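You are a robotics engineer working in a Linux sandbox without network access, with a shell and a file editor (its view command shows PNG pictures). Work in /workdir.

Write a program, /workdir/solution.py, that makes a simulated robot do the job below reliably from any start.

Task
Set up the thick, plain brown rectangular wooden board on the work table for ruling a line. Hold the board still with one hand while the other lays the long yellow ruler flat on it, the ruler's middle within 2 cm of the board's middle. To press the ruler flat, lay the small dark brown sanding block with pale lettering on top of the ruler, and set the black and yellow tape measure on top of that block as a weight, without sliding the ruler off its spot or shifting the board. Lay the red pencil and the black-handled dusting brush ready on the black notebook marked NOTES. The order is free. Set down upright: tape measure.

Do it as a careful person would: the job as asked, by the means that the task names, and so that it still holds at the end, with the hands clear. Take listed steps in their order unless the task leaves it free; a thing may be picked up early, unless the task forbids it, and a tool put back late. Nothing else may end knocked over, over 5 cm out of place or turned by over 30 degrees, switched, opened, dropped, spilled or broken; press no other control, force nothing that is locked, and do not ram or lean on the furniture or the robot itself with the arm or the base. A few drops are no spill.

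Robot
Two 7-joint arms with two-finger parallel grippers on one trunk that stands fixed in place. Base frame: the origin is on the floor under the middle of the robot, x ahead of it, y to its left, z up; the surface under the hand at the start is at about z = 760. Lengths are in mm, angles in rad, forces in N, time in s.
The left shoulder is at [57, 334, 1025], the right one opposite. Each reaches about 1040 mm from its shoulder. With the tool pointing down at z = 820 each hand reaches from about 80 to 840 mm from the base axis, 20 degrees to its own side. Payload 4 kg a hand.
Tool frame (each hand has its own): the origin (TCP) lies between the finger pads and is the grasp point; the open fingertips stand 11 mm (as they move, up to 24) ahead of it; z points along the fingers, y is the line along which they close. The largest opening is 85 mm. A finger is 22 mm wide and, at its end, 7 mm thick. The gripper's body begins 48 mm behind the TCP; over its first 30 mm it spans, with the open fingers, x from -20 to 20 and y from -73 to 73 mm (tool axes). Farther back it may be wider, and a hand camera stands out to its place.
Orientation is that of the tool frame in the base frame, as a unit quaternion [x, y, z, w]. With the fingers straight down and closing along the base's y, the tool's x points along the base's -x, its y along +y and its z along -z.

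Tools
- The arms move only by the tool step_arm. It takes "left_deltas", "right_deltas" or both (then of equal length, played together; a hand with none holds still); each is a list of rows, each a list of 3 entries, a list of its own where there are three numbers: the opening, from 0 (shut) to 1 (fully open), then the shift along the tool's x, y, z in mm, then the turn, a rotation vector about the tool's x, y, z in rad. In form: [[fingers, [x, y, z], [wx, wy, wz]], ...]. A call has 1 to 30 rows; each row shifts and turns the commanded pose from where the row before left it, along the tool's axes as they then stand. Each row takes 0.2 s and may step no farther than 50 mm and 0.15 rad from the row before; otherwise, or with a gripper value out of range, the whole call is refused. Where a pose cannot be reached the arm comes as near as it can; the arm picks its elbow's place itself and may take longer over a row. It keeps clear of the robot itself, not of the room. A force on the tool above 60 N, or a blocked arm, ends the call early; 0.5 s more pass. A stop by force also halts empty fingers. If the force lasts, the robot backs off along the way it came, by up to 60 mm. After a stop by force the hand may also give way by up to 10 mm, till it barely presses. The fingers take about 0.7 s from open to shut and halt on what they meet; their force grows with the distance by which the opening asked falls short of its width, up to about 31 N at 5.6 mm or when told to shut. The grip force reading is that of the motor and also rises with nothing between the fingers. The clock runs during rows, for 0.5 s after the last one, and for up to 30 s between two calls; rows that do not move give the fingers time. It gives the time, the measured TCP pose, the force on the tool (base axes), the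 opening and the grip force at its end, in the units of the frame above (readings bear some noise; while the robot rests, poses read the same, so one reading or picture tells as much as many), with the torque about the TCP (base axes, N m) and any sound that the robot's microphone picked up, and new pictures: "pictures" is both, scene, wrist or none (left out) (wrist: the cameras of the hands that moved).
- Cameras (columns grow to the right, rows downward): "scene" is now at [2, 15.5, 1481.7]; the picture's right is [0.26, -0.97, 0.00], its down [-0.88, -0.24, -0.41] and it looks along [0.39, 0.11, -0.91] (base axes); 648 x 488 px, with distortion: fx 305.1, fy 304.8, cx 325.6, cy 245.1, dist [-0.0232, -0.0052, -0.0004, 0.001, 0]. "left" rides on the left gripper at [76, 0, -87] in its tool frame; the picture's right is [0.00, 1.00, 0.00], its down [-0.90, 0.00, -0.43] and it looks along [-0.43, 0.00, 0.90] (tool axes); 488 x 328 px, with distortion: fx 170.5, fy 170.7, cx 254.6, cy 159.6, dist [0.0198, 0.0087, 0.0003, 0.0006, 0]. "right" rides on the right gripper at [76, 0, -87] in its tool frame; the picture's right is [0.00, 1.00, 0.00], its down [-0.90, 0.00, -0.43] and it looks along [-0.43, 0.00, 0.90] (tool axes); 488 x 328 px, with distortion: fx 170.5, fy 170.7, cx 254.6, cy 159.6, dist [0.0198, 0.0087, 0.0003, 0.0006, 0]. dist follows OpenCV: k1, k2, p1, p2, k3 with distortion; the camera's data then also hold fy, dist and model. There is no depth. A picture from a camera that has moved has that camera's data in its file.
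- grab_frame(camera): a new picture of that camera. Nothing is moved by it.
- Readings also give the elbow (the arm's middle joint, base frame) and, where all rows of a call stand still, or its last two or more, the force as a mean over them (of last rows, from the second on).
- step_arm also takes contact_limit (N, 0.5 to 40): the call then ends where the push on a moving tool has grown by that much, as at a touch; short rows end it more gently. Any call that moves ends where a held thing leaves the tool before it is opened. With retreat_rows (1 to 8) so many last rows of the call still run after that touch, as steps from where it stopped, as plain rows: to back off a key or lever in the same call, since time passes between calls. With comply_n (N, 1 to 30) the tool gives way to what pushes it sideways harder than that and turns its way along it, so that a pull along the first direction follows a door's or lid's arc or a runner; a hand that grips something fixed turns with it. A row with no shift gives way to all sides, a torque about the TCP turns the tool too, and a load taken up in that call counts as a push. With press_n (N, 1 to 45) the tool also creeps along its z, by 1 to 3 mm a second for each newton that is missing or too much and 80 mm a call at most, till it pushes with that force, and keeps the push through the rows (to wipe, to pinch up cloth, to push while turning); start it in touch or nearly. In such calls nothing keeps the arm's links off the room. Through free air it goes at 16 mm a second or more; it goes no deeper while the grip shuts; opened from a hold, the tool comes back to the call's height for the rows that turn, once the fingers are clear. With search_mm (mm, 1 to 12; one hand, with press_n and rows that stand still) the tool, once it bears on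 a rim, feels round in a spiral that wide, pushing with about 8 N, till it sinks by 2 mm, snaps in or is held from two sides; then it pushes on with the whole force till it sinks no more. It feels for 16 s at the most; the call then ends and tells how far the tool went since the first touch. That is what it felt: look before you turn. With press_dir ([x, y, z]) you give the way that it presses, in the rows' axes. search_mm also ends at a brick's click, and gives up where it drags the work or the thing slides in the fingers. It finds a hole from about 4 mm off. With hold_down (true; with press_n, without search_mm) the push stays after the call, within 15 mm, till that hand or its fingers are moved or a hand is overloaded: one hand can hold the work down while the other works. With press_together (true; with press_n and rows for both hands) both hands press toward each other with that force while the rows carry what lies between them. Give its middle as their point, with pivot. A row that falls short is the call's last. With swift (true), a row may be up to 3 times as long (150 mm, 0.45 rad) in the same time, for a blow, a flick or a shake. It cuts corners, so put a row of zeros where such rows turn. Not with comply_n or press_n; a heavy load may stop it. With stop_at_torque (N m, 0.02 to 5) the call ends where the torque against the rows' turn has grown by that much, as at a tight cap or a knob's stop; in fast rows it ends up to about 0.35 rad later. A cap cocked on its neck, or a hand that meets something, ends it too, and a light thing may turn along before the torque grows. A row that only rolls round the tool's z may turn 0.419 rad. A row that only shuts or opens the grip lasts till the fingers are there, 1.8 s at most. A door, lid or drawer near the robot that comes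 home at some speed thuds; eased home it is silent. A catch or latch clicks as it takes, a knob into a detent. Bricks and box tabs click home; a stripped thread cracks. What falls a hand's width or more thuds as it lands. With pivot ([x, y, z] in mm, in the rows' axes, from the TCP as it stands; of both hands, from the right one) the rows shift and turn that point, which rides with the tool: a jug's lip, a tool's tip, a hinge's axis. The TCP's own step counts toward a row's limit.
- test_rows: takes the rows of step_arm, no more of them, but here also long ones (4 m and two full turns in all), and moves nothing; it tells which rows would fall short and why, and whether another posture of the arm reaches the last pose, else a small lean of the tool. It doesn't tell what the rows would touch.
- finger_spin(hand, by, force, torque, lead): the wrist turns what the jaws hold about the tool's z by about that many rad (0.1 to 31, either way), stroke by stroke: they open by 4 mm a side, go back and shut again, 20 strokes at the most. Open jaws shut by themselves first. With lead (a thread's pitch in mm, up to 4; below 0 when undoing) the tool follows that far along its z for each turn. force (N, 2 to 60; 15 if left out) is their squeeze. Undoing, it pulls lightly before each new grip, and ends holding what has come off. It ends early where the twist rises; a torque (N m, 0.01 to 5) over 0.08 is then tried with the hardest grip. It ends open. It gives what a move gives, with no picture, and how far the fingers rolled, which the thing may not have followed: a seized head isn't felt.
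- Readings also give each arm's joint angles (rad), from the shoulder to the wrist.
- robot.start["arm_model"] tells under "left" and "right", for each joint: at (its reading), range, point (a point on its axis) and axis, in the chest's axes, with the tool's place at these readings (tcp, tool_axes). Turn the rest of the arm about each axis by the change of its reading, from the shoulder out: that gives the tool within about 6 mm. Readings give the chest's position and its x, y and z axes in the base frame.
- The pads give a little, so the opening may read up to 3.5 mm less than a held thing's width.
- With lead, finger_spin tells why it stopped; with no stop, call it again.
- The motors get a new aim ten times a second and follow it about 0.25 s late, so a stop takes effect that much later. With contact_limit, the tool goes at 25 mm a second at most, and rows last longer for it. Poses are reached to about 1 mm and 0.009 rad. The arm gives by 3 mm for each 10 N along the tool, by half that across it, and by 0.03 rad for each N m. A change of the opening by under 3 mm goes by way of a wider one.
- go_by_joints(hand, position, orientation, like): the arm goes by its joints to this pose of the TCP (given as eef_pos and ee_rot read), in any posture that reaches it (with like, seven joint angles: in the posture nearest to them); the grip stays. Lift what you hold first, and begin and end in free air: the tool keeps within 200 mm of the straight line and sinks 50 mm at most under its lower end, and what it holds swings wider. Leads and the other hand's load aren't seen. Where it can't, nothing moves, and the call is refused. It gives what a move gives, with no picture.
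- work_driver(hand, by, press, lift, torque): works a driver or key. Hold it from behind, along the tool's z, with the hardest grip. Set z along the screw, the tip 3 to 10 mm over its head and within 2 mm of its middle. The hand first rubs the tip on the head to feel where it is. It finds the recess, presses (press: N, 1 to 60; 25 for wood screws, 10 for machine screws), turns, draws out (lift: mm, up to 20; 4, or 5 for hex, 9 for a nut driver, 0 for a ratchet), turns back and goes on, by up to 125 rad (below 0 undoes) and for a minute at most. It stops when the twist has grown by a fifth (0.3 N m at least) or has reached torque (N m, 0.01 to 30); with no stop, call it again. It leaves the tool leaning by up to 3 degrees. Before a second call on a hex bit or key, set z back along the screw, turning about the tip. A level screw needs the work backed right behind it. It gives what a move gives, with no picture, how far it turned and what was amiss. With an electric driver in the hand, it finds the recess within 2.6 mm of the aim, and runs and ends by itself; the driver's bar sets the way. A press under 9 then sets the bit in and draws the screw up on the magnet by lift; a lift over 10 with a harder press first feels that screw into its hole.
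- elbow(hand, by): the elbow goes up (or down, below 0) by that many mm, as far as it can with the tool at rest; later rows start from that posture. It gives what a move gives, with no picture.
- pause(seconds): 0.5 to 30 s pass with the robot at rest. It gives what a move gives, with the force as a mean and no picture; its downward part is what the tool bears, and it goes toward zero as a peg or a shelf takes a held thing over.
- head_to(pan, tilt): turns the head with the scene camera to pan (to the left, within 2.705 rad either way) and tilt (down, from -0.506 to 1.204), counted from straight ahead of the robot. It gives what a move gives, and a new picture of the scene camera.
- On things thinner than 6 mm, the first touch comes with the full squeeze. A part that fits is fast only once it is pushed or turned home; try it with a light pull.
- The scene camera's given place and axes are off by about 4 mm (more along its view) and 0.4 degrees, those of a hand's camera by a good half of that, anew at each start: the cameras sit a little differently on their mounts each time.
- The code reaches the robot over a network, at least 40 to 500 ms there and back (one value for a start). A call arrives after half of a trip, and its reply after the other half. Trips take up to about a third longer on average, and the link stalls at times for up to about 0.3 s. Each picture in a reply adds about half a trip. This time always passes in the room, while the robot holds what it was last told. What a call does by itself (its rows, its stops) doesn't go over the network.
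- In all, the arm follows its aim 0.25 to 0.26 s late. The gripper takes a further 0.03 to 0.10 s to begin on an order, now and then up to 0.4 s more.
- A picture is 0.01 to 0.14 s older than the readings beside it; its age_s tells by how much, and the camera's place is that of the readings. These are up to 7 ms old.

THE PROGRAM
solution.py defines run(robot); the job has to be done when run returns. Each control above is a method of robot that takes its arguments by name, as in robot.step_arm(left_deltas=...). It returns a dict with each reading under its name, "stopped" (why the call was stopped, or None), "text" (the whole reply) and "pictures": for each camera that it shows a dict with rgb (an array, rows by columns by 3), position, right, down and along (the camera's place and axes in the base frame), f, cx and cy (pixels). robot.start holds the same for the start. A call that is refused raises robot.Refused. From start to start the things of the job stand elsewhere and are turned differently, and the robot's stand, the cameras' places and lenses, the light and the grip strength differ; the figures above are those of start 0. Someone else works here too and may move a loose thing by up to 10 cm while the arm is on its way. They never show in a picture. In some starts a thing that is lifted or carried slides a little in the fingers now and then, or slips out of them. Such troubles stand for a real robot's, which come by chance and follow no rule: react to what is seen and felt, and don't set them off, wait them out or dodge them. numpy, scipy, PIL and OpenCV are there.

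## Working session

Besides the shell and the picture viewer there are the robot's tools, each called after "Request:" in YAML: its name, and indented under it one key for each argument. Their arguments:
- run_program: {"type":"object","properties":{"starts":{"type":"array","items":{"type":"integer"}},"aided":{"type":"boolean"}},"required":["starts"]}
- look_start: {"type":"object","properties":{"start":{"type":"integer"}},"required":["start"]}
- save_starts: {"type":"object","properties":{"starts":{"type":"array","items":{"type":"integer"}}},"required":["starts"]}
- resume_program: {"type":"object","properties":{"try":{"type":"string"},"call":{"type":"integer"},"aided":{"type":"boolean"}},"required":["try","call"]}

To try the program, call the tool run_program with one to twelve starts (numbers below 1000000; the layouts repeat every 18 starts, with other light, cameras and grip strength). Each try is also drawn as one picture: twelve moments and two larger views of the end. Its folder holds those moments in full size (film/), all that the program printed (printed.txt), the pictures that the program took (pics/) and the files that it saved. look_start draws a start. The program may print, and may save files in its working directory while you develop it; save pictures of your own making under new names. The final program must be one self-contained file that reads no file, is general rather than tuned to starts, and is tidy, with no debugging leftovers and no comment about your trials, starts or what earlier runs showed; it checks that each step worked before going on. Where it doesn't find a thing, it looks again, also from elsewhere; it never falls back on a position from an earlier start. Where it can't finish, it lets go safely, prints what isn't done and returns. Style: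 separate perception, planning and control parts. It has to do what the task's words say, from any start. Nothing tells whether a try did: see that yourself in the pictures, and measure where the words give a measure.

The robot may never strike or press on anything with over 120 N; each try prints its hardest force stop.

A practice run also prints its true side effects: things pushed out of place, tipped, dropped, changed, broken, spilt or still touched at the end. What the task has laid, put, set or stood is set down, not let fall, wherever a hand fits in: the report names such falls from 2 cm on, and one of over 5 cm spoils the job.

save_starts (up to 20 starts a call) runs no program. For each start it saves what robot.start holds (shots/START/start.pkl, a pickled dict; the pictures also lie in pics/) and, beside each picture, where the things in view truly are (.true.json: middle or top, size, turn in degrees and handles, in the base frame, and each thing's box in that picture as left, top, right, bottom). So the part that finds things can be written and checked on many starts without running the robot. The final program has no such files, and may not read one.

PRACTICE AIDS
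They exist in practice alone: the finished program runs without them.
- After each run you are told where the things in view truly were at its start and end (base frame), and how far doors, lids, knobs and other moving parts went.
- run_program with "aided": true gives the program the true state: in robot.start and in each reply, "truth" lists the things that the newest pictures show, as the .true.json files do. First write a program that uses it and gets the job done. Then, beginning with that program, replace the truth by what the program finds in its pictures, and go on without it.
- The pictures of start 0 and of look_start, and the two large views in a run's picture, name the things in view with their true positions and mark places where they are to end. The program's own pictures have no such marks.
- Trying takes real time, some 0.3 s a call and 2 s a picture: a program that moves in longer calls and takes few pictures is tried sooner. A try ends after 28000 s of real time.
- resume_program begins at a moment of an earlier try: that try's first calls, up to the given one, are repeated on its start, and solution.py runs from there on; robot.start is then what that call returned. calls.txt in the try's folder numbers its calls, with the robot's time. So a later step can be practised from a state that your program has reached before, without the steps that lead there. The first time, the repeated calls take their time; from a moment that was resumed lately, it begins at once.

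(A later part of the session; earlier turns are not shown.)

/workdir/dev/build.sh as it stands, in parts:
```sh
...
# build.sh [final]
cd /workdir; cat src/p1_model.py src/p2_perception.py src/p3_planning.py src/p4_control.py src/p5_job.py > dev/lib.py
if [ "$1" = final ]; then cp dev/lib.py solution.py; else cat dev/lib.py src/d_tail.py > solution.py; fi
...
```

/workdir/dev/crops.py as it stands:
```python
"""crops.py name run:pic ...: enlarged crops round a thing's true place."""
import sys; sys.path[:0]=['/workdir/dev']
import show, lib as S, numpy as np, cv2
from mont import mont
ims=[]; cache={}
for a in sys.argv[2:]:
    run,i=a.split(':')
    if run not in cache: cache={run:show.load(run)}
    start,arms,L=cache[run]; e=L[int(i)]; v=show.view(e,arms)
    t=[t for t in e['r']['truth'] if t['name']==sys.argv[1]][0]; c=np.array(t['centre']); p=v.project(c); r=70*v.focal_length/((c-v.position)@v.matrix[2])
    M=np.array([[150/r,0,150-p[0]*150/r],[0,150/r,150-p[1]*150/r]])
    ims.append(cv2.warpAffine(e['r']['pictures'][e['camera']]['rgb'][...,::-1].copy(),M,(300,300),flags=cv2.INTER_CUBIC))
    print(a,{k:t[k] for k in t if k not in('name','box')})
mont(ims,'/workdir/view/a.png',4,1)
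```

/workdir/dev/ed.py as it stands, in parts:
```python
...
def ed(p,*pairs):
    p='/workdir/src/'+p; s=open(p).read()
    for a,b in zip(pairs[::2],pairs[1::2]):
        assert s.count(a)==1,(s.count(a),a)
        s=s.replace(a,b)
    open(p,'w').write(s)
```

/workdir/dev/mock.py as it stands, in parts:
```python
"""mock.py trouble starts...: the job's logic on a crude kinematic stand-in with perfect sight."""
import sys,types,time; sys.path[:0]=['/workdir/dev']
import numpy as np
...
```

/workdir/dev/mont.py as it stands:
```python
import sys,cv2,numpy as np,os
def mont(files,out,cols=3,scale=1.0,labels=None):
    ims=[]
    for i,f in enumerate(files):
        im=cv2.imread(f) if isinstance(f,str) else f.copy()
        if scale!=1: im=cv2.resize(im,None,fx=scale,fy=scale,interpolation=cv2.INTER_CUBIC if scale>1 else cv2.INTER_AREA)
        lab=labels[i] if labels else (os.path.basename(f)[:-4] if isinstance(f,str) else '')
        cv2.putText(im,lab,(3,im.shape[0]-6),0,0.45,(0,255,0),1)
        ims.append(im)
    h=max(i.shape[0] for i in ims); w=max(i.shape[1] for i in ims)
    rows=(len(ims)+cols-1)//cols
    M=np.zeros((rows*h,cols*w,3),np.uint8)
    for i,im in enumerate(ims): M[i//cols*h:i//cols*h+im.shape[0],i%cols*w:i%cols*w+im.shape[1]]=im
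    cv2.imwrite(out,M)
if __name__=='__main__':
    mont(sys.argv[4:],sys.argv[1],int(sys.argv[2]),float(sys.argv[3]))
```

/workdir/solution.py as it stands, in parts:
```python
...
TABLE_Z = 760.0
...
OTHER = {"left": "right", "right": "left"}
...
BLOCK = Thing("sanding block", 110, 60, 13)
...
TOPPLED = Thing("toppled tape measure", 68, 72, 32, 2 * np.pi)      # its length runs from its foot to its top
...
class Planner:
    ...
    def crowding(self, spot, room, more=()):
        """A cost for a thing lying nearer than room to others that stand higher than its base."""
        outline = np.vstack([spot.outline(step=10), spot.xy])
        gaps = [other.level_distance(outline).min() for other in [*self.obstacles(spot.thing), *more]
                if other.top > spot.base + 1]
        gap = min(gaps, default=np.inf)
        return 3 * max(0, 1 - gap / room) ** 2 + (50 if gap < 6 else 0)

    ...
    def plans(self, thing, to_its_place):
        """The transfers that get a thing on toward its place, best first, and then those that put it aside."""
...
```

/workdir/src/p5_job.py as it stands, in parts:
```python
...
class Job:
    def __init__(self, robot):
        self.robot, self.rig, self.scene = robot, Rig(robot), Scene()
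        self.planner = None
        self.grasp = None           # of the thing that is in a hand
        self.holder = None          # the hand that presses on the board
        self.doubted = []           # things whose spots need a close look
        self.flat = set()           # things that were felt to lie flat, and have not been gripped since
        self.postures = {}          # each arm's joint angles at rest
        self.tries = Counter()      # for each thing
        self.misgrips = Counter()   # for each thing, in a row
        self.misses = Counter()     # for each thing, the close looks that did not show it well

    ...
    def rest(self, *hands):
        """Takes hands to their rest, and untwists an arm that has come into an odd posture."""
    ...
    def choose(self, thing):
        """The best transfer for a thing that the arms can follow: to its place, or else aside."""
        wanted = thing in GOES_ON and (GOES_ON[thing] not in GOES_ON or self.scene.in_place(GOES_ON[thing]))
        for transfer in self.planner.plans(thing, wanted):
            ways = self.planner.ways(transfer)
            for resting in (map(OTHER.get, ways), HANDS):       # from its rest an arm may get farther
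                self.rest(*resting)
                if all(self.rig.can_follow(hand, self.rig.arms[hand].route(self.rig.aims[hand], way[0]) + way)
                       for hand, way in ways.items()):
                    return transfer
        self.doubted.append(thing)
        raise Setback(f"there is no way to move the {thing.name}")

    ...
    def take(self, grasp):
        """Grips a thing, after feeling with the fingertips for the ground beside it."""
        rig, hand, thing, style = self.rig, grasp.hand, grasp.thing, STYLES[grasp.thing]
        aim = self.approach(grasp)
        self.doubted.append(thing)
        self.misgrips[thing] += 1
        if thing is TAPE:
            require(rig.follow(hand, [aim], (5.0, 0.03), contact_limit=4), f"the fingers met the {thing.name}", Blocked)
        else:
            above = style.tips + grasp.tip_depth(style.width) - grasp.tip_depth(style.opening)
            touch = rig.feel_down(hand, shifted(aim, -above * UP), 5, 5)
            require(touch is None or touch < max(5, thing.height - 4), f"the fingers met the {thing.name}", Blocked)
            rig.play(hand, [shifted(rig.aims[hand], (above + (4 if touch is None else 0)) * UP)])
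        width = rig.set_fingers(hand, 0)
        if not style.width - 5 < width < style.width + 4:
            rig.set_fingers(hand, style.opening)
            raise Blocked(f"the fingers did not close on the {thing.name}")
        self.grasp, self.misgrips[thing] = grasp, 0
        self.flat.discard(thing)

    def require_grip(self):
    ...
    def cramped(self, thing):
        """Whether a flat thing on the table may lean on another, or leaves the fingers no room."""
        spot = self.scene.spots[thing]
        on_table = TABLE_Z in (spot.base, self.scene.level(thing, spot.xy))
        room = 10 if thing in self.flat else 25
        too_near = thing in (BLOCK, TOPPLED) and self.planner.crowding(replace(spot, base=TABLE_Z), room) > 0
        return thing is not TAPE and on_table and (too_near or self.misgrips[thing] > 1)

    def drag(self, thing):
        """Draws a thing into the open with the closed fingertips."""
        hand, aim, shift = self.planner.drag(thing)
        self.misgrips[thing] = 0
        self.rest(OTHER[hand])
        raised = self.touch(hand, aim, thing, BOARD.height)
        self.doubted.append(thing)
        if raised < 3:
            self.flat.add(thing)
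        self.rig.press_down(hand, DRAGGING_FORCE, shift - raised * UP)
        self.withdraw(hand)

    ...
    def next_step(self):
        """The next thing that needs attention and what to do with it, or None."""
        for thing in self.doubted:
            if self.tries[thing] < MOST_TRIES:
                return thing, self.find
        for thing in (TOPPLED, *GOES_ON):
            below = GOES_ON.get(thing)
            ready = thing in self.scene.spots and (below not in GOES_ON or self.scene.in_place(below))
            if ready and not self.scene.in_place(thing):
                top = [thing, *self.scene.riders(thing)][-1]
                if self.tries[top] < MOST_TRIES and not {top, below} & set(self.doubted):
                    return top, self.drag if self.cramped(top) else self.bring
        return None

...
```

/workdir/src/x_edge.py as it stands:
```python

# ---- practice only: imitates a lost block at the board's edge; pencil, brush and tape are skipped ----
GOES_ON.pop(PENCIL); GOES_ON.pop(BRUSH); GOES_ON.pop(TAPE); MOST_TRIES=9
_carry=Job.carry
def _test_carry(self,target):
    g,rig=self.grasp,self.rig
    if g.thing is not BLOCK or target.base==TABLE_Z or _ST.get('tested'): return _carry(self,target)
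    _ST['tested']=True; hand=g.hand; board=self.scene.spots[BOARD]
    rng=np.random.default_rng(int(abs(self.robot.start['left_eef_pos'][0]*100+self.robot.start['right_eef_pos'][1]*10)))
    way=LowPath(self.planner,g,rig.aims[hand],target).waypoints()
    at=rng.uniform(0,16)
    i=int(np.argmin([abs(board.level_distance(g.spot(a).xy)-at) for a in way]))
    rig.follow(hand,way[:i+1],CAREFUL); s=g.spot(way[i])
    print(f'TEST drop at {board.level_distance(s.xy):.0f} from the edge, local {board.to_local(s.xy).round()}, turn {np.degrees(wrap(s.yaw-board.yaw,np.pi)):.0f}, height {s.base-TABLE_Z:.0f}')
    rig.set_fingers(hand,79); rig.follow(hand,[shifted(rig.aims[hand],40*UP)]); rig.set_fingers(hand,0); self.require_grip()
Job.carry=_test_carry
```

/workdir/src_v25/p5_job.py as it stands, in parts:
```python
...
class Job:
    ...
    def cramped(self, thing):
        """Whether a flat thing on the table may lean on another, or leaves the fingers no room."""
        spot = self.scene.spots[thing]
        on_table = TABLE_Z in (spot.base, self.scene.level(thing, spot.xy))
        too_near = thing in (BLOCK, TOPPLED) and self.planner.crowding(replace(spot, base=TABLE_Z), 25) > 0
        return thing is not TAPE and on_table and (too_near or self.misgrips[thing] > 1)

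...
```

Request:
run_program:
  starts: [309,310,311,312]
  aided: true

```text
start 309: the program ran to its end; ended at 446 s after 179 calls; force stops 0; side effects: none; picture: runs/040_start309/film.png
truly, at the start (base frame, mm): ruler middle [276.0, 382.0, 761.0], turned -90.0 degrees; mahogany blank middle [283.0, 84.0, 775.0], turned 1.0 degrees; sanding block middle [785.0, -330.0, 766.0], turned -86.0 degrees; tape measure middle [212.0, 235.0, 793.0], turned 170.0 degrees; pencil middle [275.0, -40.0, 764.0], turned 174.0 degrees; notebook middle [330.0, -205.0, 766.0], turned -77.0 degrees; dusting brush middle [647.0, 107.0, 771.0], turned -15.0 degrees; oil spray button middle [660.0, -200.0, 877.0], slid to -0.0 (shut 0.0, open 5.0); fretboard oil bottle middle [660.0, -200.0, 813.0], turned 175.0 degrees; microfibre cloth middle [591.0, -144.0, 778.0], its own corners [[521.0, -85.0, 793.0], [537.0, -217.0, 763.0], [678.0, -159.0, 777.0], [642.0, -93.0, 786.0]], 43% lying open; parts box lid middle [710.0, -188.0, 783.0], turned -84.0 degrees; file case lid middle [621.0, -12.0, 763.0], turned to 180.0 degrees (shut 0.0, open 180.0); small parts box middle [710.0, -188.0, 770.0], turned -84.0 degrees; long hex key middle [635.0, 283.0, 766.0], turned -67.0 degrees; nut file middle [664.0, -17.0, 766.0], turned -89.0 degrees; wrench case lid middle [620.0, 307.0, 765.0], turned to 180.0 degrees (shut 0.0, open 180.0)
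truly, at the end (base frame, mm): ruler middle [285.0, 86.0, 791.0], turned -178.0 degrees; mahogany blank middle [283.0, 84.0, 775.0], turned 1.0 degrees; sanding block middle [281.0, 88.0, 799.0], turned -88.0 degrees; tape measure middle [368.0, 762.0, 793.0], turned 45.0 degrees; pencil middle [275.0, -40.0, 764.0], turned 174.0 degrees; notebook middle [330.0, -205.0, 766.0], turned -77.0 degrees; dusting brush middle [647.0, 107.0, 771.0], turned -15.0 degrees; tuner power button middle [539.0, 893.0, 795.0], slid to -0.0 (shut 0.0, open 2.0); bench tuner middle [510.0, 925.0, 777.0], turned -82.0 degrees
truly, parts that move: oil spray button slides from 0 (shut) to 5 (open) mm: -0 at the start, -0 to -0 on the way, -0 at the end; file case lid turns from 0 (shut) to 180 (open) degrees: 180 at the start, 180 to 180 on the way, 180 at the end; wrench case lid turns from 0 (shut) to 180 (open) degrees: 180 at the start, 180 to 180 on the way, 180 at the end; sanitiser lid turns from 0 (shut) to 100 (open) degrees: -0 at the start, -0 to -0 on the way, -0 at the end; winder chuck turns from 0 (shut) to 360 (open) degrees: -0 at the start, -0 to -0 on the way, -0 at the end; sanitiser start button slides from 0 (shut) to 1 (open) mm: -0 at the start, -0 to -0 on the way, -0 at the end; winder trigger slides from 0 (shut) to 4 (open) mm: -0 at the start, -0 to -0 on the way, -0 at the end; sixth tuning peg turns from 0 (shut) to 360 (open) degrees: 0 at the start, 0 to 0 on the way, 0 at the end
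Setback: the ruler is not where it was.
Setback: the sanding block has moved.
TEST drop at 15 from the edge, local [100. -75.], turn 1, height 52
Setback: the sanding block slipped out of the fingers.
Done.

start 310: the program ran to its end; ended at 423 s after 190 calls; force stops 0; side effects: none; picture: runs/040_start310/film.png
truly, at the start (base frame, mm): ruler middle [289.0, 564.0, 761.0], turned -90.0 degrees; mahogany blank middle [269.0, 179.0, 775.0], turned 7.0 degrees; sanding block middle [785.0, -280.0, 766.0], turned -86.0 degrees; tape measure middle [395.0, 425.0, 793.0], turned -5.0 degrees; pencil middle [381.0, -37.0, 764.0], turned 94.0 degrees; notebook middle [258.0, -150.0, 766.0], turned 13.0 degrees; dusting brush middle [647.0, 157.0, 771.0], turned -15.0 degrees; oil spray button middle [660.0, -150.0, 877.0], slid to -0.0 (shut 0.0, open 5.0); microfibre cloth middle [591.0, -94.0, 778.0], its own corners [[521.0, -35.0, 793.0], [537.0, -167.0, 763.0], [678.0, -109.0, 777.0], [642.0, -43.0, 786.0]], 43% lying open; fretboard oil bottle middle [660.0, -150.0, 813.0], turned 175.0 degrees; winder chuck middle [604.0, 546.0, 785.0], turned to -0.0 degrees (shut 0.0, open 360.0); tuner power button middle [539.0, 943.0, 795.0], slid to -0.0 (shut 0.0, open 2.0); file case lid middle [621.0, 38.0, 763.0], turned to 180.0 degrees (shut 0.0, open 180.0); grey table runner middle [587.0, 520.0, 761.0], turned -93.0 degrees; bench tuner middle [510.0, 975.0, 777.0], turned -82.0 degrees; parts box lid middle [710.0, -138.0, 783.0], turned -84.0 degrees
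truly, at the end (base frame, mm): ruler middle [271.0, 178.0, 791.0], turned -158.0 degrees; mahogany blank middle [269.0, 179.0, 775.0], turned 7.0 degrees; sanding block middle [268.0, 176.0, 799.0], turned -67.0 degrees; tape measure middle [397.0, 826.0, 793.0], turned 1.0 degrees; pencil middle [381.0, -37.0, 764.0], turned 94.0 degrees; notebook middle [258.0, -150.0, 766.0], turned 13.0 degrees; dusting brush middle [647.0, 157.0, 771.0], turned -15.0 degrees; winder chuck middle [604.0, 546.0, 785.0], turned to -0.0 degrees (shut 0.0, open 360.0)
truly, parts that move: oil spray button slides from 0 (shut) to 5 (open) mm: -0 at the start, -0 to -0 on the way, -0 at the end; winder chuck turns from 0 (shut) to 360 (open) degrees: -0 at the start, -0 to -0 on the way, -0 at the end; tuner power button slides from 0 (shut) to 2 (open) mm: -0 at the start, -0 to -0 on the way, -0 at the end; file case lid turns from 0 (shut) to 180 (open) degrees: 180 at the start, 180 to 180 on the way, 180 at the end; sanitiser lid turns from 0 (shut) to 100 (open) degrees: -0 at the start, -0 to -0 on the way, -0 at the end; sanitiser start button slides from 0 (shut) to 1 (open) mm: -0 at the start, -0 to -0 on the way, -0 at the end; wrench case lid turns from 0 (shut) to 180 (open) degrees: 180 at the start, 180 to 180 on the way, 180 at the end; capo lever turns from 0 (shut) to 30 (open) degrees: -0 at the start, -0 to -0 on the way, -0 at the end
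Setback: the ruler slipped out of the fingers.
Setback: the sanding block has moved.
TEST drop at 1 from the edge, local [ -7. -61.], turn 15, height 54
Setback: the sanding block slipped out of the fingers.
Setback: the sanding block slipped out of the fingers.
Done.

start 311: the program ran to its end; ended at 395 s after 187 calls; force stops 0; side effects: none; picture: runs/040_start311/film.png
truly, at the start (base frame, mm): ruler middle [246.0, 437.0, 761.0], turned -90.0 degrees; mahogany blank middle [336.0, 160.0, 775.0], turned -172.0 degrees; sanding block middle [835.0, -280.0, 766.0], turned -86.0 degrees; tape measure middle [450.0, 424.0, 793.0], turned -36.0 degrees; pencil middle [326.0, -71.0, 764.0], turned 78.0 degrees; notebook middle [454.0, -151.0, 766.0], turned -9.0 degrees; dusting brush middle [697.0, 157.0, 771.0], turned -15.0 degrees; long hex key middle [685.0, 333.0, 766.0], turned -67.0 degrees; wrench case lid middle [670.0, 357.0, 765.0], turned to 180.0 degrees (shut 0.0, open 180.0); guitar pick middle [669.0, 364.0, 764.0], turned -85.0 degrees; oil spray button middle [711.0, -150.0, 877.0], slid to -0.0 (shut 0.0, open 5.0); long hex bit middle [725.0, 330.0, 783.0], turned -90.0 degrees; long hex bit middle [733.0, 330.0, 783.0], turned -90.0 degrees; long hex bit middle [741.0, 330.0, 783.0], turned -90.0 degrees; microfibre cloth middle [641.0, -94.0, 778.0], its own corners [[571.0, -35.0, 793.0], [587.0, -167.0, 763.0], [729.0, -108.0, 777.0], [692.0, -43.0, 786.0]], 43% lying open; sanitiser lid middle [653.0, 474.0, 781.0], turned to -0.0 degrees (shut 0.0, open 100.0)
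truly, at the end (base frame, mm): ruler middle [327.0, 189.0, 791.0], turned -157.0 degrees; mahogany blank middle [336.0, 160.0, 775.0], turned -172.0 degrees; sanding block middle [336.0, 164.0, 799.0], turned -84.0 degrees; tape measure middle [452.0, 618.0, 793.0], turned -45.0 degrees; pencil middle [326.0, -71.0, 764.0], turned 78.0 degrees; notebook middle [454.0, -151.0, 766.0], turned -9.0 degrees; dusting brush middle [698.0, 157.0, 771.0], turned -15.0 degrees
truly, parts that move: wrench case lid turns from 0 (shut) to 180 (open) degrees: 180 at the start, 180 to 180 on the way, 180 at the end; oil spray button slides from 0 (shut) to 5 (open) mm: -0 at the start, -0 to -0 on the way, -0 at the end; sanitiser lid turns from 0 (shut) to 100 (open) degrees: -0 at the start, -0 to -0 on the way, -0 at the end; winder chuck turns from 0 (shut) to 360 (open) degrees: -0 at the start, -0 to -0 on the way, -0 at the end; sanitiser start button slides from 0 (shut) to 1 (open) mm: -0 at the start, -0 to -0 on the way, -0 at the end; file case lid turns from 0 (shut) to 180 (open) degrees: 180 at the start, 180 to 180 on the way, 180 at the end; winder trigger slides from 0 (shut) to 4 (open) mm: -0 at the start, -0 to -0 on the way, -0 at the end; sixth tuning peg turns from 0 (shut) to 360 (open) degrees: 0 at the start, 0 to 0 on the way, 0 at the end
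Setback: the fingers did not close on the ruler.
TEST drop at 11 from the edge, local [111. -59.], turn 0, height 81
Setback: the sanding block slipped out of the fingers.
Not done: the ruler is not seen to lie on the board.
Not done: the sanding block is not seen to lie on the ruler.

start 312: the program ran to its end; ended at 322 s after 153 calls; force stops 0; side effects: none; picture: runs/040_start312/film.png
truly, at the start (base frame, mm): ruler middle [351.0, 556.0, 761.0], turned -90.0 degrees; mahogany blank middle [312.0, 95.0, 775.0], turned 12.0 degrees; sanding block middle [785.0, -280.0, 766.0], turned -86.0 degrees; tape measure middle [331.0, 243.0, 793.0], turned -41.0 degrees; pencil middle [401.0, -13.0, 764.0], turned -179.0 degrees; notebook middle [340.0, -158.0, 766.0], turned -101.0 degrees; dusting brush middle [647.0, 157.0, 771.0], turned -15.0 degrees; oil spray button middle [660.0, -150.0, 877.0], slid to -0.0 (shut 0.0, open 5.0); wrench case lid middle [620.0, 357.0, 765.0], turned to 180.0 degrees (shut 0.0, open 180.0); long hex key middle [635.0, 333.0, 766.0], turned -67.0 degrees; guitar pick middle [619.0, 363.0, 764.0], turned -85.0 degrees; microfibre cloth middle [591.0, -94.0, 778.0], its own corners [[521.0, -35.0, 793.0], [537.0, -167.0, 763.0], [678.0, -109.0, 777.0], [642.0, -43.0, 786.0]], 43% lying open; long hex bit middle [675.0, 330.0, 783.0], turned -90.0 degrees; long hex bit middle [683.0, 330.0, 783.0], turned -90.0 degrees; long hex bit middle [691.0, 330.0, 783.0], turned -90.0 degrees; sanitiser lid middle [604.0, 474.0, 781.0], turned to -0.0 degrees (shut 0.0, open 100.0)
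truly, at the end (base frame, mm): ruler middle [312.0, 96.0, 791.0], turned -169.0 degrees; mahogany blank middle [312.0, 95.0, 775.0], turned 12.0 degrees; sanding block middle [438.0, 57.0, 789.0], turned -90.0 degrees; tape measure middle [373.0, 844.0, 793.0], turned 0.0 degrees; pencil middle [401.0, -13.0, 764.0], turned -179.0 degrees; notebook middle [340.0, -158.0, 766.0], turned -101.0 degrees; dusting brush middle [647.0, 157.0, 771.0], turned -15.0 degrees; winder chuck middle [604.0, 546.0, 785.0], turned to -0.0 degrees (shut 0.0, open 360.0); grey table runner middle [587.0, 520.0, 761.0], turned -93.0 degrees
truly, parts that move: oil spray button slides from 0 (shut) to 5 (open) mm: -0 at the start, -0 to -0 on the way, -0 at the end; wrench case lid turns from 0 (shut) to 180 (open) degrees: 180 at the start, 180 to 180 on the way, 180 at the end; sanitiser lid turns from 0 (shut) to 100 (open) degrees: -0 at the start, -0 to -0 on the way, -0 at the end; winder chuck turns from 0 (shut) to 360 (open) degrees: -0 at the start, -0 to -0 on the way, -0 at the end; sanitiser start button slides from 0 (shut) to 1 (open) mm: -0 at the start, -0 to -0 on the way, -0 at the end; file case lid turns from 0 (shut) to 180 (open) degrees: 180 at the start, 180 to 180 on the way, 180 at the end; winder trigger slides from 0 (shut) to 4 (open) mm: -0 at the start, -0 to -0 on the way, -0 at the end; capo lever turns from 0 (shut) to 30 (open) degrees: -0 at the start, -0 to -0 on the way, -0 at the end
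TEST drop at 9 from the edge, local [109. -57.], turn -8, height 59
Setback: the sanding block slipped out of the fingers.
Not done: the sanding block is not seen to lie on the ruler.
```

```bash
cd /workdir; for s in 311 312; do echo == $s; awk '/TEST drop/{f=1} f' runs/040_start$s/log.txt | grep -E "sandin|touch|PLAN|PRINT|ruler" | grep -v FIND | cut -c1-140 | head -24; done
```

```text
== 311
[ 204.4 #79] PRINT TEST drop at 11 from the edge, local [111. -59.], turn 0, height 81
[ 209.7 #83] PRINT Setback: the sanding block slipped out of the fingers.
[ 213.0 #86]   near sandin [472. 132.] 174 z760 sc 0.80 seen 0.72 fit 1.01 ERR [-2.1 -3. ] 0 dz -1 tilt 18
[ 221.8 #89]   near sandin [475. 141.] 172 z760 sc 0.79 seen 0.66 fit 1.07 ERR [0.4 5.6] -2 dz -1 tilt 18
[ 229.1 #92] touch left 22.1 [ 1.   -0.46  0.    0.   -0.  ]
[ 237.9 #96]   near sandin [475. 141.] -368 z760 sc 0.78 seen 0.64 fit 1.07 ERR [-0.5  5.5] -3 dz -1 tilt 18
[ 240.1 #98]   near sandin [475. 141.] -368 z760 sc 0.78 seen 0.64 fit 1.07 ERR [-0.5  5.5] -3 dz -1 tilt 18
[ 247.5 #101] touch left 22.3 [ 0.6   0.14 -0.    0.   -0.  ]
[ 256.3 #105]   near sandin [475. 141.] -368 z760 sc 0.72 seen 0.64 fit 0.95 ERR [-3.5 10.4] -5 dz -1 tilt 19
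[ 258.4 #107]   near sandin [475. 141.] -368 z760 sc 0.76 seen 0.64 fit 1.02 ERR [-3.5 10.4] -5 dz -1 tilt 19
[ 265.7 #110] touch left 22.5 [ 0.3  -0.15  0.   -0.    0.  ]
[ 274.5 #114]   near sandin [482. 130.] 4 z760 sc 0.82 seen 0.81 fit 0.94 ERR [-0.6  4.7] 1 dz -1 tilt 17
[ 276.6 #116]   near sandin [483. 131.] 1 z760 sc 0.82 seen 0.80 fit 0.96 ERR [0.4 5.5] -2 dz -1 tilt 17
[ 283.1 #119] touch left 25.3 [-0.06  0.58 -0.   -0.    0.  ]
[ 292.2 #123]   near sandin [496. 123.] 5 z760 sc 0.82 seen 0.81 fit 0.94 ERR [-0.8  4.7] 1 dz 0 tilt 16
[ 294.5 #125]   near sandin [497. 123.] 1 z760 sc 0.88 seen 0.87 fit 0.98 ERR [0.2 5.3] -3 dz 0 tilt 16
[ 301.6 #128] touch left 22.3 [ 1.46 -1.02 -0.   -0.   -0.  ]
[ 310.7 #132]   near sandin [496. 123.] 4 z760 sc 0.83 seen 0.82 fit 0.95 ERR [-0.2  6. ] 0 dz 0 tilt 15
[ 313.0 #134]   near sandin [497. 123.] 0 z760 sc 0.89 seen 0.87 fit 0.99 ERR [0.3 6.1] -4 dz 0 tilt 15
[ 319.6 #137] touch left 26.4 [ 0.    0.49 -0.   -0.01  0.  ]
[ 329.0 #141]   near sandin [519. 113.] 4 z760 sc 0.98 seen 1.00 fit 0.98 ERR [1.2 5.7] 0 dz 0 tilt 1
[ 331.4 #143]   near sandin [522. 111.] 3 z760 sc 1.00 seen 1.00 fit 1.00 ERR [4.2 3.2] -1 dz 0 tilt 1
[ 343.8 #147] touch left 0.8 [-1.12  0.81 -0.   -0.    0.  ]
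[ 353.0 #151]   near sandin [549.  97.] 29 z760 sc 0.97 seen 1.00 fit 0.97 ERR [2.9 4.1] 1 dz 0 tilt 1
== 312
[ 145.6 #56] PRINT TEST drop at 9 from the edge, local [109. -57.], turn -8, height 59
[ 150.3 #60] PRINT Setback: the sanding block slipped out of the fingers.
[ 152.9 #63]   near sandin [429.  60.] -357 z760 sc 0.78 seen 0.69 fit 1.00 ERR [-7.4  2.4] 5 dz 0 tilt 27
[ 161.5 #66]   near sandin [429.  60.] -357 z760 sc 0.80 seen 0.69 fit 1.04 ERR [-7.4  2.4] 5 dz 0 tilt 27
[ 169.3 #69] touch left 18.7 [ 0.12  0.4   0.   -0.   -0.  ]
[ 178.1 #73]   near sandin [429.  60.] -357 z760 sc 0.76 seen 0.69 fit 0.96 ERR [-7.3  2.5] 4 dz 0 tilt 26
[ 180.5 #75]   near sandin [429.  60.] -357 z760 sc 0.81 seen 0.69 fit 1.05 ERR [-7.3  2.5] 4 dz 0 tilt 26
[ 188.0 #78] touch left 18.7 [-0.28 -0.6  -0.   -0.    0.  ]
[ 196.8 #82]   near sandin [429.  60.] -357 z760 sc 0.74 seen 0.69 fit 0.94 ERR [-8.3  2.5] 4 dz 0 tilt 26
[ 199.1 #84]   near sandin [429.  60.] -357 z760 sc 0.81 seen 0.69 fit 1.06 ERR [-8.3  2.5] 4 dz 0 tilt 26
[ 206.9 #87] touch left 18.7 [ 0.12  0.8  -0.   -0.   -0.  ]
[ 215.7 #91]   near sandin [429.  60.] -357 z760 sc 0.75 seen 0.69 fit 0.94 ERR [-8.3  2.5] 4 dz 0 tilt 26
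[ 218.0 #93]   near sandin [429.  60.] -357 z760 sc 0.81 seen 0.69 fit 1.06 ERR [-8.3  2.5] 4 dz 0 tilt 26
[ 225.5 #96] touch left 18.2 [ 0.82 -0.6  -0.   -0.    0.  ]
[ 234.3 #100]   near sandin [429.  60.] -357 z760 sc 0.77 seen 0.69 fit 0.98 ERR [-8.3  2.5] 4 dz 0 tilt 26
[ 236.5 #102]   near sandin [429.  60.] -357 z760 sc 0.81 seen 0.69 fit 1.05 ERR [-8.3  2.5] 4 dz 0 tilt 26
[ 244.2 #105] touch left 19.2 [ 0.02  0.2   0.   -0.    0.  ]
[ 252.8 #109]   near sandin [429.  60.] -357 z760 sc 0.77 seen 0.69 fit 0.98 ERR [-9.3  2.5] 4 dz 0 tilt 26
[ 255.1 #111]   near sandin [429.  60.] -357 z760 sc 0.80 seen 0.69 fit 1.05 ERR [-9.3  2.5] 4 dz 0 tilt 26
[ 262.8 #114] touch left 18.6 [ 0.62  0.   -0.   -0.   -0.01]
[ 271.6 #118]   near sandin [429.  60.] -357 z760 sc 0.78 seen 0.69 fit 1.00 ERR [-9.3  2.5] 4 dz 0 tilt 26
[ 273.8 #120]   near sandin [429.  60.] -357 z760 sc 0.80 seen 0.69 fit 1.04 ERR [-9.3  2.5] 4 dz 0 tilt 26
[ 281.6 #123] touch left 18.8 [ 0.42  0.1  -0.    0.    0.  ]
[ 290.2 #127]   near sandin [429.  60.] -357 z760 sc 0.79 seen 0.69 fit 1.03 ERR [-9.3  2.5] 4 dz 0 tilt 25
```

```bash
cd /workdir; grep -n "pic" runs/040_start312/log.txt | sed -n 12,20p | cut -c1-60 | tr '\n' ' '; python3 dev/crops.py "sanding block" 040_start312:14 040_start312:15 040_start312:16 040_start312:19 040_start311:17 040_start311:18 040_start311:21 040_start311:25 | cut -c1-200; sed -n 70,82p runs/040_start312/calls.txt | tr '\n' ';'
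```

```text
54:[ 152.9 #63] pic 11 right 56:[ 161.5 #66] pic 12 left 60:[ 178.1 #73] pic 13 left 62:[ 180.5 #75] pic 14 left 66:[ 196.8 #82] pic 15 left 68:[ 199.1 #84] pic 16 left 72:[ 215.7 #91] pic 17 left 74:[ 218.0 #93] pic 18 left 78:[ 234.3 #100] pic 19 left 040_start312:14 {'centre': [436.0, 57.0, 790.0], 'size': [60.0, 110.0, 13.0], 'yaw': -91.0, 'tilt': 26, 'foot_top_z': [760.0, 820.0]}
040_start312:15 {'centre': [437.0, 57.0, 790.0], 'size': [60.0, 110.0, 13.0], 'yaw': -91.0, 'tilt': 26, 'foot_top_z': [760.0, 820.0]}
040_start312:16 {'centre': [437.0, 57.0, 790.0], 'size': [60.0, 110.0, 13.0], 'yaw': -91.0, 'tilt': 26, 'foot_top_z': [760.0, 820.0]}
040_start312:19 {'centre': [437.0, 57.0, 790.0], 'size': [60.0, 110.0, 13.0], 'yaw': -91.0, 'tilt': 26, 'foot_top_z': [760.0, 820.0]}
040_start311:17 {'centre': [474.0, 135.0, 786.0], 'size': [60.0, 110.0, 13.0], 'yaw': -96.0, 'tilt': 18, 'foot_top_z': [761.0, 811.0]}
040_start311:18 {'centre': [475.0, 135.0, 786.0], 'size': [60.0, 110.0, 13.0], 'yaw': -95.0, 'tilt': 18, 'foot_top_z': [761.0, 810.0]}
040_start311:21 {'centre': [478.0, 130.0, 785.0], 'size': [60.0, 110.0, 13.0], 'yaw': -93.0, 'tilt': 19, 'foot_top_z': [761.0, 809.0]}
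040_start311:25 {'centre': [497.0, 118.0, 782.0], 'size': [60.0, 110.0, 13.0], 'yaw': -86.0, 'tilt': 16, 'foot_top_z': [760.0, 804.0]}
70 161.5 s step_arm;71 161.6 s grab_frame;72 163.4 s step_arm;73 165.4 s step_arm;74 169.3 s step_arm;75 174.5 s step_arm;76 175.9 s step_arm;77 176.0 s test_rows;78 178.1 s step_arm;79 178.2 s grab_frame;80 180.5 s step_arm;81 180.6 s grab_frame;82 182.3 s step_arm;
```

View /workdir/view/a.png

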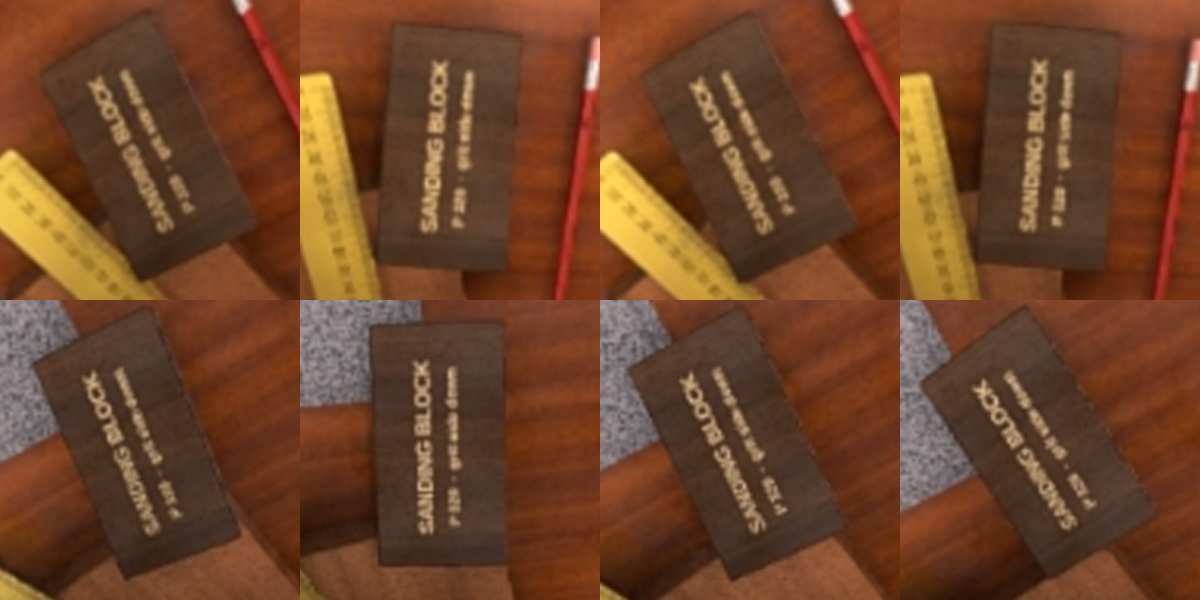

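```bash
cd /workdir; python3 - <<'E'
import sys; sys.path[:0]=['/workdir/dev']
from ed import ed
ed('p5_job.py',
'''        self.flat = set()           # things that were felt to lie flat, and have not been gripped since
''','''        self.dragged = set()        # things that were dragged, and have not been gripped since
''',
'''        self.flat.discard(thing)
''','''        self.dragged.discard(thing)
''',
'''        room = 10 if thing in self.flat else 25
        too_near = thing in (BLOCK, TOPPLED) and self.planner.crowding(replace(spot, base=TABLE_Z), room) > 0
''','''        too_near = thing in (BLOCK, TOPPLED) and self.planner.crowding(replace(spot, base=TABLE_Z), 25) > 0
''',
'''        if raised < 3:
            self.flat.add(thing)
''','',
'''        self.misgrips[thing] = 0
        self.rest(OTHER[hand])
''','''        self.misgrips[thing] = 0
        self.dragged.add(thing)
        self.rest(OTHER[hand])
''',
'''        for transfer in self.planner.plans(thing, wanted):
''','''        for transfer in self.planner.plans(thing, wanted and not self.cramped(thing)):
''',
'''    def drag(self, thing):
        """Draws''','''    def needs_drag(self, thing):
        """Whether to drag a thing first. One that stays cramped is by turns gripped as it lies, and dragged."""
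        return self.cramped(thing) and (thing not in self.dragged or self.misgrips[thing] > 0)

    def drag(self, thing):
        """Draws''',
'self.drag if self.cramped(top) else','self.drag if self.needs_drag(top) else')
E
dev/build.sh; python3 dev/mock.py 1 0 3 12 2>&1 | tail -4 | cut -c1-200; (cat src/x_edge.py; echo "_ST['tested']=True; MOST_TRIES=12") >> solution.py; sed -n 60,67p runs/040_start312/calls.txt | tr '\n' ';'; grep -n "#83\|#84" runs/040_start311/log.txt | cut -c1-80;  awk '$2>208 && $2<213' runs/040_start311/calls.txt | tr '\n' ';'
```

```text
   [fell sanding block 10 ]
Setback: the sanding block slipped out of the fingers.
Done.
12 OK clock 238 cpu 17 least gap 60
60 145.6 s step_arm;61 146.8 s step_arm;62 147.5 s step_arm;63 148.9 s step_arm;64 150.3 s step_arm;65 151.7 s step_arm;66 151.7 s test_rows;67 152.9 s step_arm;70:[ 209.7 #83] fingers right 79 -> 79.4 0.2
71:[ 209.7 #83] PRINT Setback: the sanding block slipped out of the fingers.
72:[ 211.4 #84] FIND sanding block
89 208.1 s step_arm;90 209.7 s step_arm;91 211.4 s step_arm;92 211.6 s test_rows;
```

Request:
resume_program:
  try: "040_start312"
  call: 65
  aided: true

```text
start 312: the program ran to its end; ended at 316 s after 89 calls; force stops 0; side effects: none; picture: runs/041_start312/film.png
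truly, at the start (base frame, mm): ruler middle [351.0, 556.0, 761.0], turned -90.0 degrees; mahogany blank middle [312.0, 95.0, 775.0], turned 12.0 degrees; sanding block middle [785.0, -280.0, 766.0], turned -86.0 degrees; tape measure middle [331.0, 243.0, 793.0], turned -41.0 degrees; pencil middle [401.0, -13.0, 764.0], turned -179.0 degrees; notebook middle [340.0, -158.0, 766.0], turned -101.0 degrees; dusting brush middle [647.0, 157.0, 771.0], turned -15.0 degrees; oil spray button middle [660.0, -150.0, 877.0], slid to -0.0 (shut 0.0, open 5.0); wrench case lid middle [620.0, 357.0, 765.0], turned to 180.0 degrees (shut 0.0, open 180.0); long hex key middle [635.0, 333.0, 766.0], turned -67.0 degrees; guitar pick middle [619.0, 363.0, 764.0], turned -85.0 degrees; microfibre cloth middle [591.0, -94.0, 778.0], its own corners [[521.0, -35.0, 793.0], [537.0, -167.0, 763.0], [678.0, -109.0, 777.0], [642.0, -43.0, 786.0]], 43% lying open; long hex bit middle [675.0, 330.0, 783.0], turned -90.0 degrees; long hex bit middle [683.0, 330.0, 783.0], turned -90.0 degrees; long hex bit middle [691.0, 330.0, 783.0], turned -90.0 degrees; sanitiser lid middle [604.0, 474.0, 781.0], turned to -0.0 degrees (shut 0.0, open 100.0)
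truly, at the end (base frame, mm): ruler middle [312.0, 96.0, 791.0], turned -168.0 degrees; mahogany blank middle [312.0, 95.0, 775.0], turned 12.0 degrees; sanding block middle [316.0, 96.0, 799.0], turned -78.0 degrees; tape measure middle [373.0, 844.0, 793.0], turned 0.0 degrees; pencil middle [405.0, -43.0, 764.0], turned -174.0 degrees; notebook middle [340.0, -158.0, 766.0], turned -101.0 degrees; dusting brush middle [647.0, 157.0, 771.0], turned -15.0 degrees; winder chuck middle [604.0, 546.0, 785.0], turned to -0.0 degrees (shut 0.0, open 360.0); grey table runner middle [587.0, 520.0, 761.0], turned -93.0 degrees
truly, parts that move: oil spray button slides from 0 (shut) to 5 (open) mm: -0 at the start, -0 to -0 on the way, -0 at the end; wrench case lid turns from 0 (shut) to 180 (open) degrees: 180 at the start, 180 to 180 on the way, 180 at the end; sanitiser lid turns from 0 (shut) to 100 (open) degrees: -0 at the start, -0 to -0 on the way, -0 at the end; winder chuck turns from 0 (shut) to 360 (open) degrees: -0 at the start, -0 to -0 on the way, -0 at the end; sanitiser start button slides from 0 (shut) to 1 (open) mm: -0 at the start, -0 to -0 on the way, -0 at the end; file case lid turns from 0 (shut) to 180 (open) degrees: 180 at the start, 180 to 180 on the way, 180 at the end; winder trigger slides from 0 (shut) to 4 (open) mm: -0 at the start, -0 to -0 on the way, -0 at the end; capo lever turns from 0 (shut) to 30 (open) degrees: -0 at the start, -0 to -0 on the way, -0 at the end
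Setback: there is no way to move the sanding block.
Setback: the sanding block slipped out of the fingers.
Done.
```

Request:
resume_program:
  try: "040_start311"
  call: 91
  aided: true

```text
start 311: the program ran to its end; ended at 364 s after 77 calls; force stops 0; side effects: none; picture: runs/042_start311/film.png
truly, at the start (base frame, mm): ruler middle [246.0, 437.0, 761.0], turned -90.0 degrees; mahogany blank middle [336.0, 160.0, 775.0], turned -172.0 degrees; sanding block middle [835.0, -280.0, 766.0], turned -86.0 degrees; tape measure middle [450.0, 424.0, 793.0], turned -36.0 degrees; pencil middle [326.0, -71.0, 764.0], turned 78.0 degrees; notebook middle [454.0, -151.0, 766.0], turned -9.0 degrees; dusting brush middle [697.0, 157.0, 771.0], turned -15.0 degrees; long hex key middle [685.0, 333.0, 766.0], turned -67.0 degrees; wrench case lid middle [670.0, 357.0, 765.0], turned to 180.0 degrees (shut 0.0, open 180.0); guitar pick middle [669.0, 364.0, 764.0], turned -85.0 degrees; oil spray button middle [711.0, -150.0, 877.0], slid to -0.0 (shut 0.0, open 5.0); long hex bit middle [725.0, 330.0, 783.0], turned -90.0 degrees; long hex bit middle [733.0, 330.0, 783.0], turned -90.0 degrees; long hex bit middle [741.0, 330.0, 783.0], turned -90.0 degrees; microfibre cloth middle [641.0, -94.0, 778.0], its own corners [[571.0, -35.0, 793.0], [587.0, -167.0, 763.0], [729.0, -108.0, 777.0], [692.0, -43.0, 786.0]], 43% lying open; sanitiser lid middle [653.0, 474.0, 781.0], turned to -0.0 degrees (shut 0.0, open 100.0)
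truly, at the end (base frame, mm): ruler middle [342.0, 169.0, 791.0], turned -171.0 degrees; mahogany blank middle [336.0, 160.0, 775.0], turned -172.0 degrees; sanding block middle [336.0, 174.0, 799.0], turned -81.0 degrees; tape measure middle [452.0, 618.0, 793.0], turned -45.0 degrees; pencil middle [326.0, -71.0, 764.0], turned 78.0 degrees; notebook middle [454.0, -151.0, 766.0], turned -9.0 degrees; dusting brush middle [697.0, 157.0, 771.0], turned -15.0 degrees
truly, parts that move: wrench case lid turns from 0 (shut) to 180 (open) degrees: 180 at the start, 180 to 180 on the way, 180 at the end; oil spray button slides from 0 (shut) to 5 (open) mm: -0 at the start, -0 to -0 on the way, -0 at the end; sanitiser lid turns from 0 (shut) to 100 (open) degrees: -0 at the start, -0 to -0 on the way, -0 at the end; winder chuck turns from 0 (shut) to 360 (open) degrees: -0 at the start, -0 to -0 on the way, -0 at the end; sanitiser start button slides from 0 (shut) to 1 (open) mm: -0 at the start, -0 to -0 on the way, -0 at the end; file case lid turns from 0 (shut) to 180 (open) degrees: 180 at the start, 180 to 180 on the way, 180 at the end; winder trigger slides from 0 (shut) to 4 (open) mm: -0 at the start, -0 to -0 on the way, -0 at the end; sixth tuning peg turns from 0 (shut) to 360 (open) degrees: 0 at the start, 0 to 0 on the way, 0 at the end
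Done.
```

```bash
cd /workdir; for r in 041_start312 042_start311; do echo == $r; grep -E "near sandin|any  sandin|touch|PLAN|PRINT|CANNOT|fingers .* 0 " runs/$r/log.txt | cut -c1-135 | head -32; done
```

```text
== 041_start312
[ 156.9 #3]   any  sandin [1020.   20.] 126 z760 sc 0.73 seen 1.00 fit 0.73 ERR [584.7 -16.9] -52 dz 0 tilt 27
[ 156.9 #3] PRINT Setback: there is no way to move the sanding block.
[ 173.4 #5]   near sandin [929. -43.] 30 z760 sc 0.56 seen 1.00 fit 0.56 ERR [496.1 -83.1] 32 dz 0 tilt 27
[ 179.3 #8]   any  sandin [438.  57.] -0 z760 sc 0.70 seen 0.68 fit 0.86 ERR [1.8 0. ] 2 dz 0 tilt 27
[ 184.6 #10]   near sandin [438.  57.] -0 z760 sc 0.79 seen 0.69 fit 1.01 ERR [1.8 0. ] 2 dz 0 tilt 27
[ 187.4 #12]   near sandin [438.  57.] -0 z760 sc 0.79 seen 0.70 fit 1.01 ERR [1.8 0. ] 2 dz 0 tilt 27
[ 196.2 #15] touch left 14.0 [ 0.08 -0.12 -0.01 -0.    0.01]
[ 204.8 #19]   near sandin [438.  57.] -0 z760 sc 0.78 seen 0.69 fit 1.01 ERR [ 1.8 -0. ] 1 dz 0 tilt 26
[ 204.8 #19] PLAN sanding block 8.9 left [ 3.14  0.4   0.   30.  ] to [320. 296.] 0 760.0 hold None
[ 208.3 #21]   near sandin [438.  57.] -0 z760 sc 0.75 seen 0.68 fit 0.96 ERR [ 1.8 -0. ] 1 dz 0 tilt 26
[ 210.1 #23]   near sandin [438.  57.] -0 z760 sc 0.71 seen 0.68 fit 0.89 ERR [ 1.8 -0. ] 1 dz 0 tilt 26
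[ 215.4 #25] touch left 0.3 [ 0.19 -0.57 -0.01  0.   -0.  ]
[ 217.9 #27] fingers left 0 -> 60.5 40.3
[ 221.6 #29] PRINT Setback: the sanding block slipped out of the fingers.
[ 224.6 #32]   near sandin [434.  27.] 13 z760 sc 0.88 seen 0.84 fit 1.00 ERR [2.9 1.3] -0 dz 0 tilt 0
[ 226.7 #34]   near sandin [434.  24.] 13 z760 sc 0.91 seen 0.88 fit 1.00 ERR [ 2.5 -1.1] 0 dz 0 tilt 0
[ 239.1 #38] touch left -0.4 [ 0.74 -1.09  0.    0.   -0.  ]
[ 248.2 #42]   near sandin [468.   6.] 12 z760 sc 0.94 seen 1.00 fit 0.94 ERR [1.5 2. ] -1 dz 0 tilt 0
[ 248.2 #42] PLAN sanding block 6.2 left [3.14 0.   0.   0.  ] to [360. 296.] 0 760.0 hold None
[ 252.4 #44]   near sandin [469.   6.] 13 z760 sc 0.97 seen 1.00 fit 0.97 ERR [2.  1.6] -0 dz 0 tilt 0
[ 254.2 #46]   near sandin [469.   5.] 12 z760 sc 0.97 seen 1.00 fit 0.97 ERR [1.8 0.9] -1 dz 0 tilt 0
[ 257.5 #47] touch left 7.0 [ 0.38 -0.31  0.   -0.    0.01]
[ 260.0 #49] fingers left 0 -> 59.6 40.3
[ 267.3 #52] touch left 7.8 [-0.29 -0.33 -0.   -0.    0.  ]
[ 271.1 #56]   near sandin [358. 297.] -0 z760 sc 1.00 seen 1.00 fit 1.00 ERR [1.4 1.8] -0 dz 0 tilt 0
[ 271.1 #56] PLAN sanding block 0.1 left [3.14 0.   0.   0.  ] to [318.  96.] 12 793.0 hold None
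[ 272.4 #58]   near sandin [359. 297.] -0 z760 sc 1.00 seen 1.00 fit 1.00 ERR [1.9 1.8] -0 dz 0 tilt 0
[ 274.1 #60]   near sandin [359. 296.] -0 z760 sc 1.00 seen 1.00 fit 1.00 ERR [1.5 1.3] -0 dz 0 tilt 0
[ 279.4 #62] touch left 0.6 [-0.52  0.22 -0.01  0.01 -0.  ]
[ 281.9 #64] fingers left 0 -> 60.0 40.8
[ 291.0 #68] touch left 0.0 [-1.46 -0.38 -0.    0.01  0.  ]
[ 294.7 #72]   near sandin [317.  98.] 12 z793 sc 0.95 seen 1.00 fit 0.95 ERR [1.  1.4] 0 dz 0 tilt 0
== 042_start311
[ 218.1 #3]   any  sandin [480. 130.] 168 z760 sc 0.75 seen 0.65 fit 0.99 ERR [ 6.5 -4.7] -6 dz -1 tilt 18
[ 218.1 #3] PLAN ruler 5.1 left [3.14 0.48 0.   0.  ] to [341. 154.] 9 790.0 hold [268.58  85.94 816.18   4.71  -0.6    0.  ]
[ 245.0 #8] touch right -0.7 [-0.38 -1.04  0.    0.    0.01]
[ 259.6 #17] touch left 2.5 [-0.4  -0.6  -0.    0.01 -0.01]
[ 261.6 #19] fingers left 0 -> 34.0 30.1
[ 268.6 #22] touch left 0.6 [-0.14  0.35  0.   -0.    0.01]
[ 289.1 #31]   near sandin [477. 137.] 174 z760 sc 0.82 seen 0.72 fit 1.04 ERR [-0.1  6.4] -3 dz -1 tilt 19
[ 297.2 #34] touch left 21.8 [ 0.45 -0.33  0.    0.    0.  ]
[ 305.8 #38]   near sandin [477. 137.] 174 z760 sc 0.81 seen 0.69 fit 1.06 ERR [-1.   7.4] -4 dz -1 tilt 19
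[ 305.8 #38] PLAN sanding block 7.6 left [  0.     0.32   0.   -30.  ] to [341. 368.] 180 760.0 hold None
[ 308.7 #40]   near sandin [477. 137.] 174 z760 sc 0.78 seen 0.66 fit 1.04 ERR [-1.   7.4] -4 dz -1 tilt 19
[ 310.7 #42]   near sandin [477. 137.] 174 z760 sc 0.67 seen 0.62 fit 0.86 ERR [-1.   7.4] -4 dz -1 tilt 19
[ 316.2 #44] touch left 1.7 [-0.06  0.2   0.   -0.    0.  ]
[ 318.8 #46] fingers left 0 -> 62.9 29.7
[ 328.0 #49] touch left -0.5 [-1.31  0.2  -0.   -0.01 -0.  ]
[ 332.4 #53]   near sandin [340. 375.] 1 z760 sc 1.00 seen 1.00 fit 1.00 ERR [2.5 5.5] -0 dz 0 tilt 0
[ 332.4 #53] PLAN sanding block 0.1 left [0. 0. 0. 0.] to [339. 175.] 189 793.0 hold None
[ 334.5 #55]   near sandin [340. 374.] 1 z760 sc 1.00 seen 1.00 fit 1.00 ERR [1.6 5.4] 0 dz 0 tilt 0
[ 336.4 #57]   near sandin [340. 374.] 1 z760 sc 1.00 seen 1.00 fit 1.00 ERR [1.8 4.8] 0 dz 0 tilt 0
[ 342.0 #59] touch left 0.3 [ 0.35  0.79 -0.    0.    0.  ]
[ 344.6 #61] fingers left 0 -> 60.0 30.8
[ 353.6 #65] touch left 1.1 [ 0.32 -0.01  0.   -0.    0.  ]
[ 357.8 #69]   near sandin [337. 181.] 9 z793 sc 1.00 seen 1.00 fit 1.00 ERR [2.  7.1] -0 dz 0 tilt 0
[ 363.2 #72]   near sandin [340. 166.] 9 z793 sc 1.00 seen 1.00 fit 1.00 ERR [ 3.  -8.7] 0 dz 0 tilt 0
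[ 363.2 #72] PRINT Done.
```

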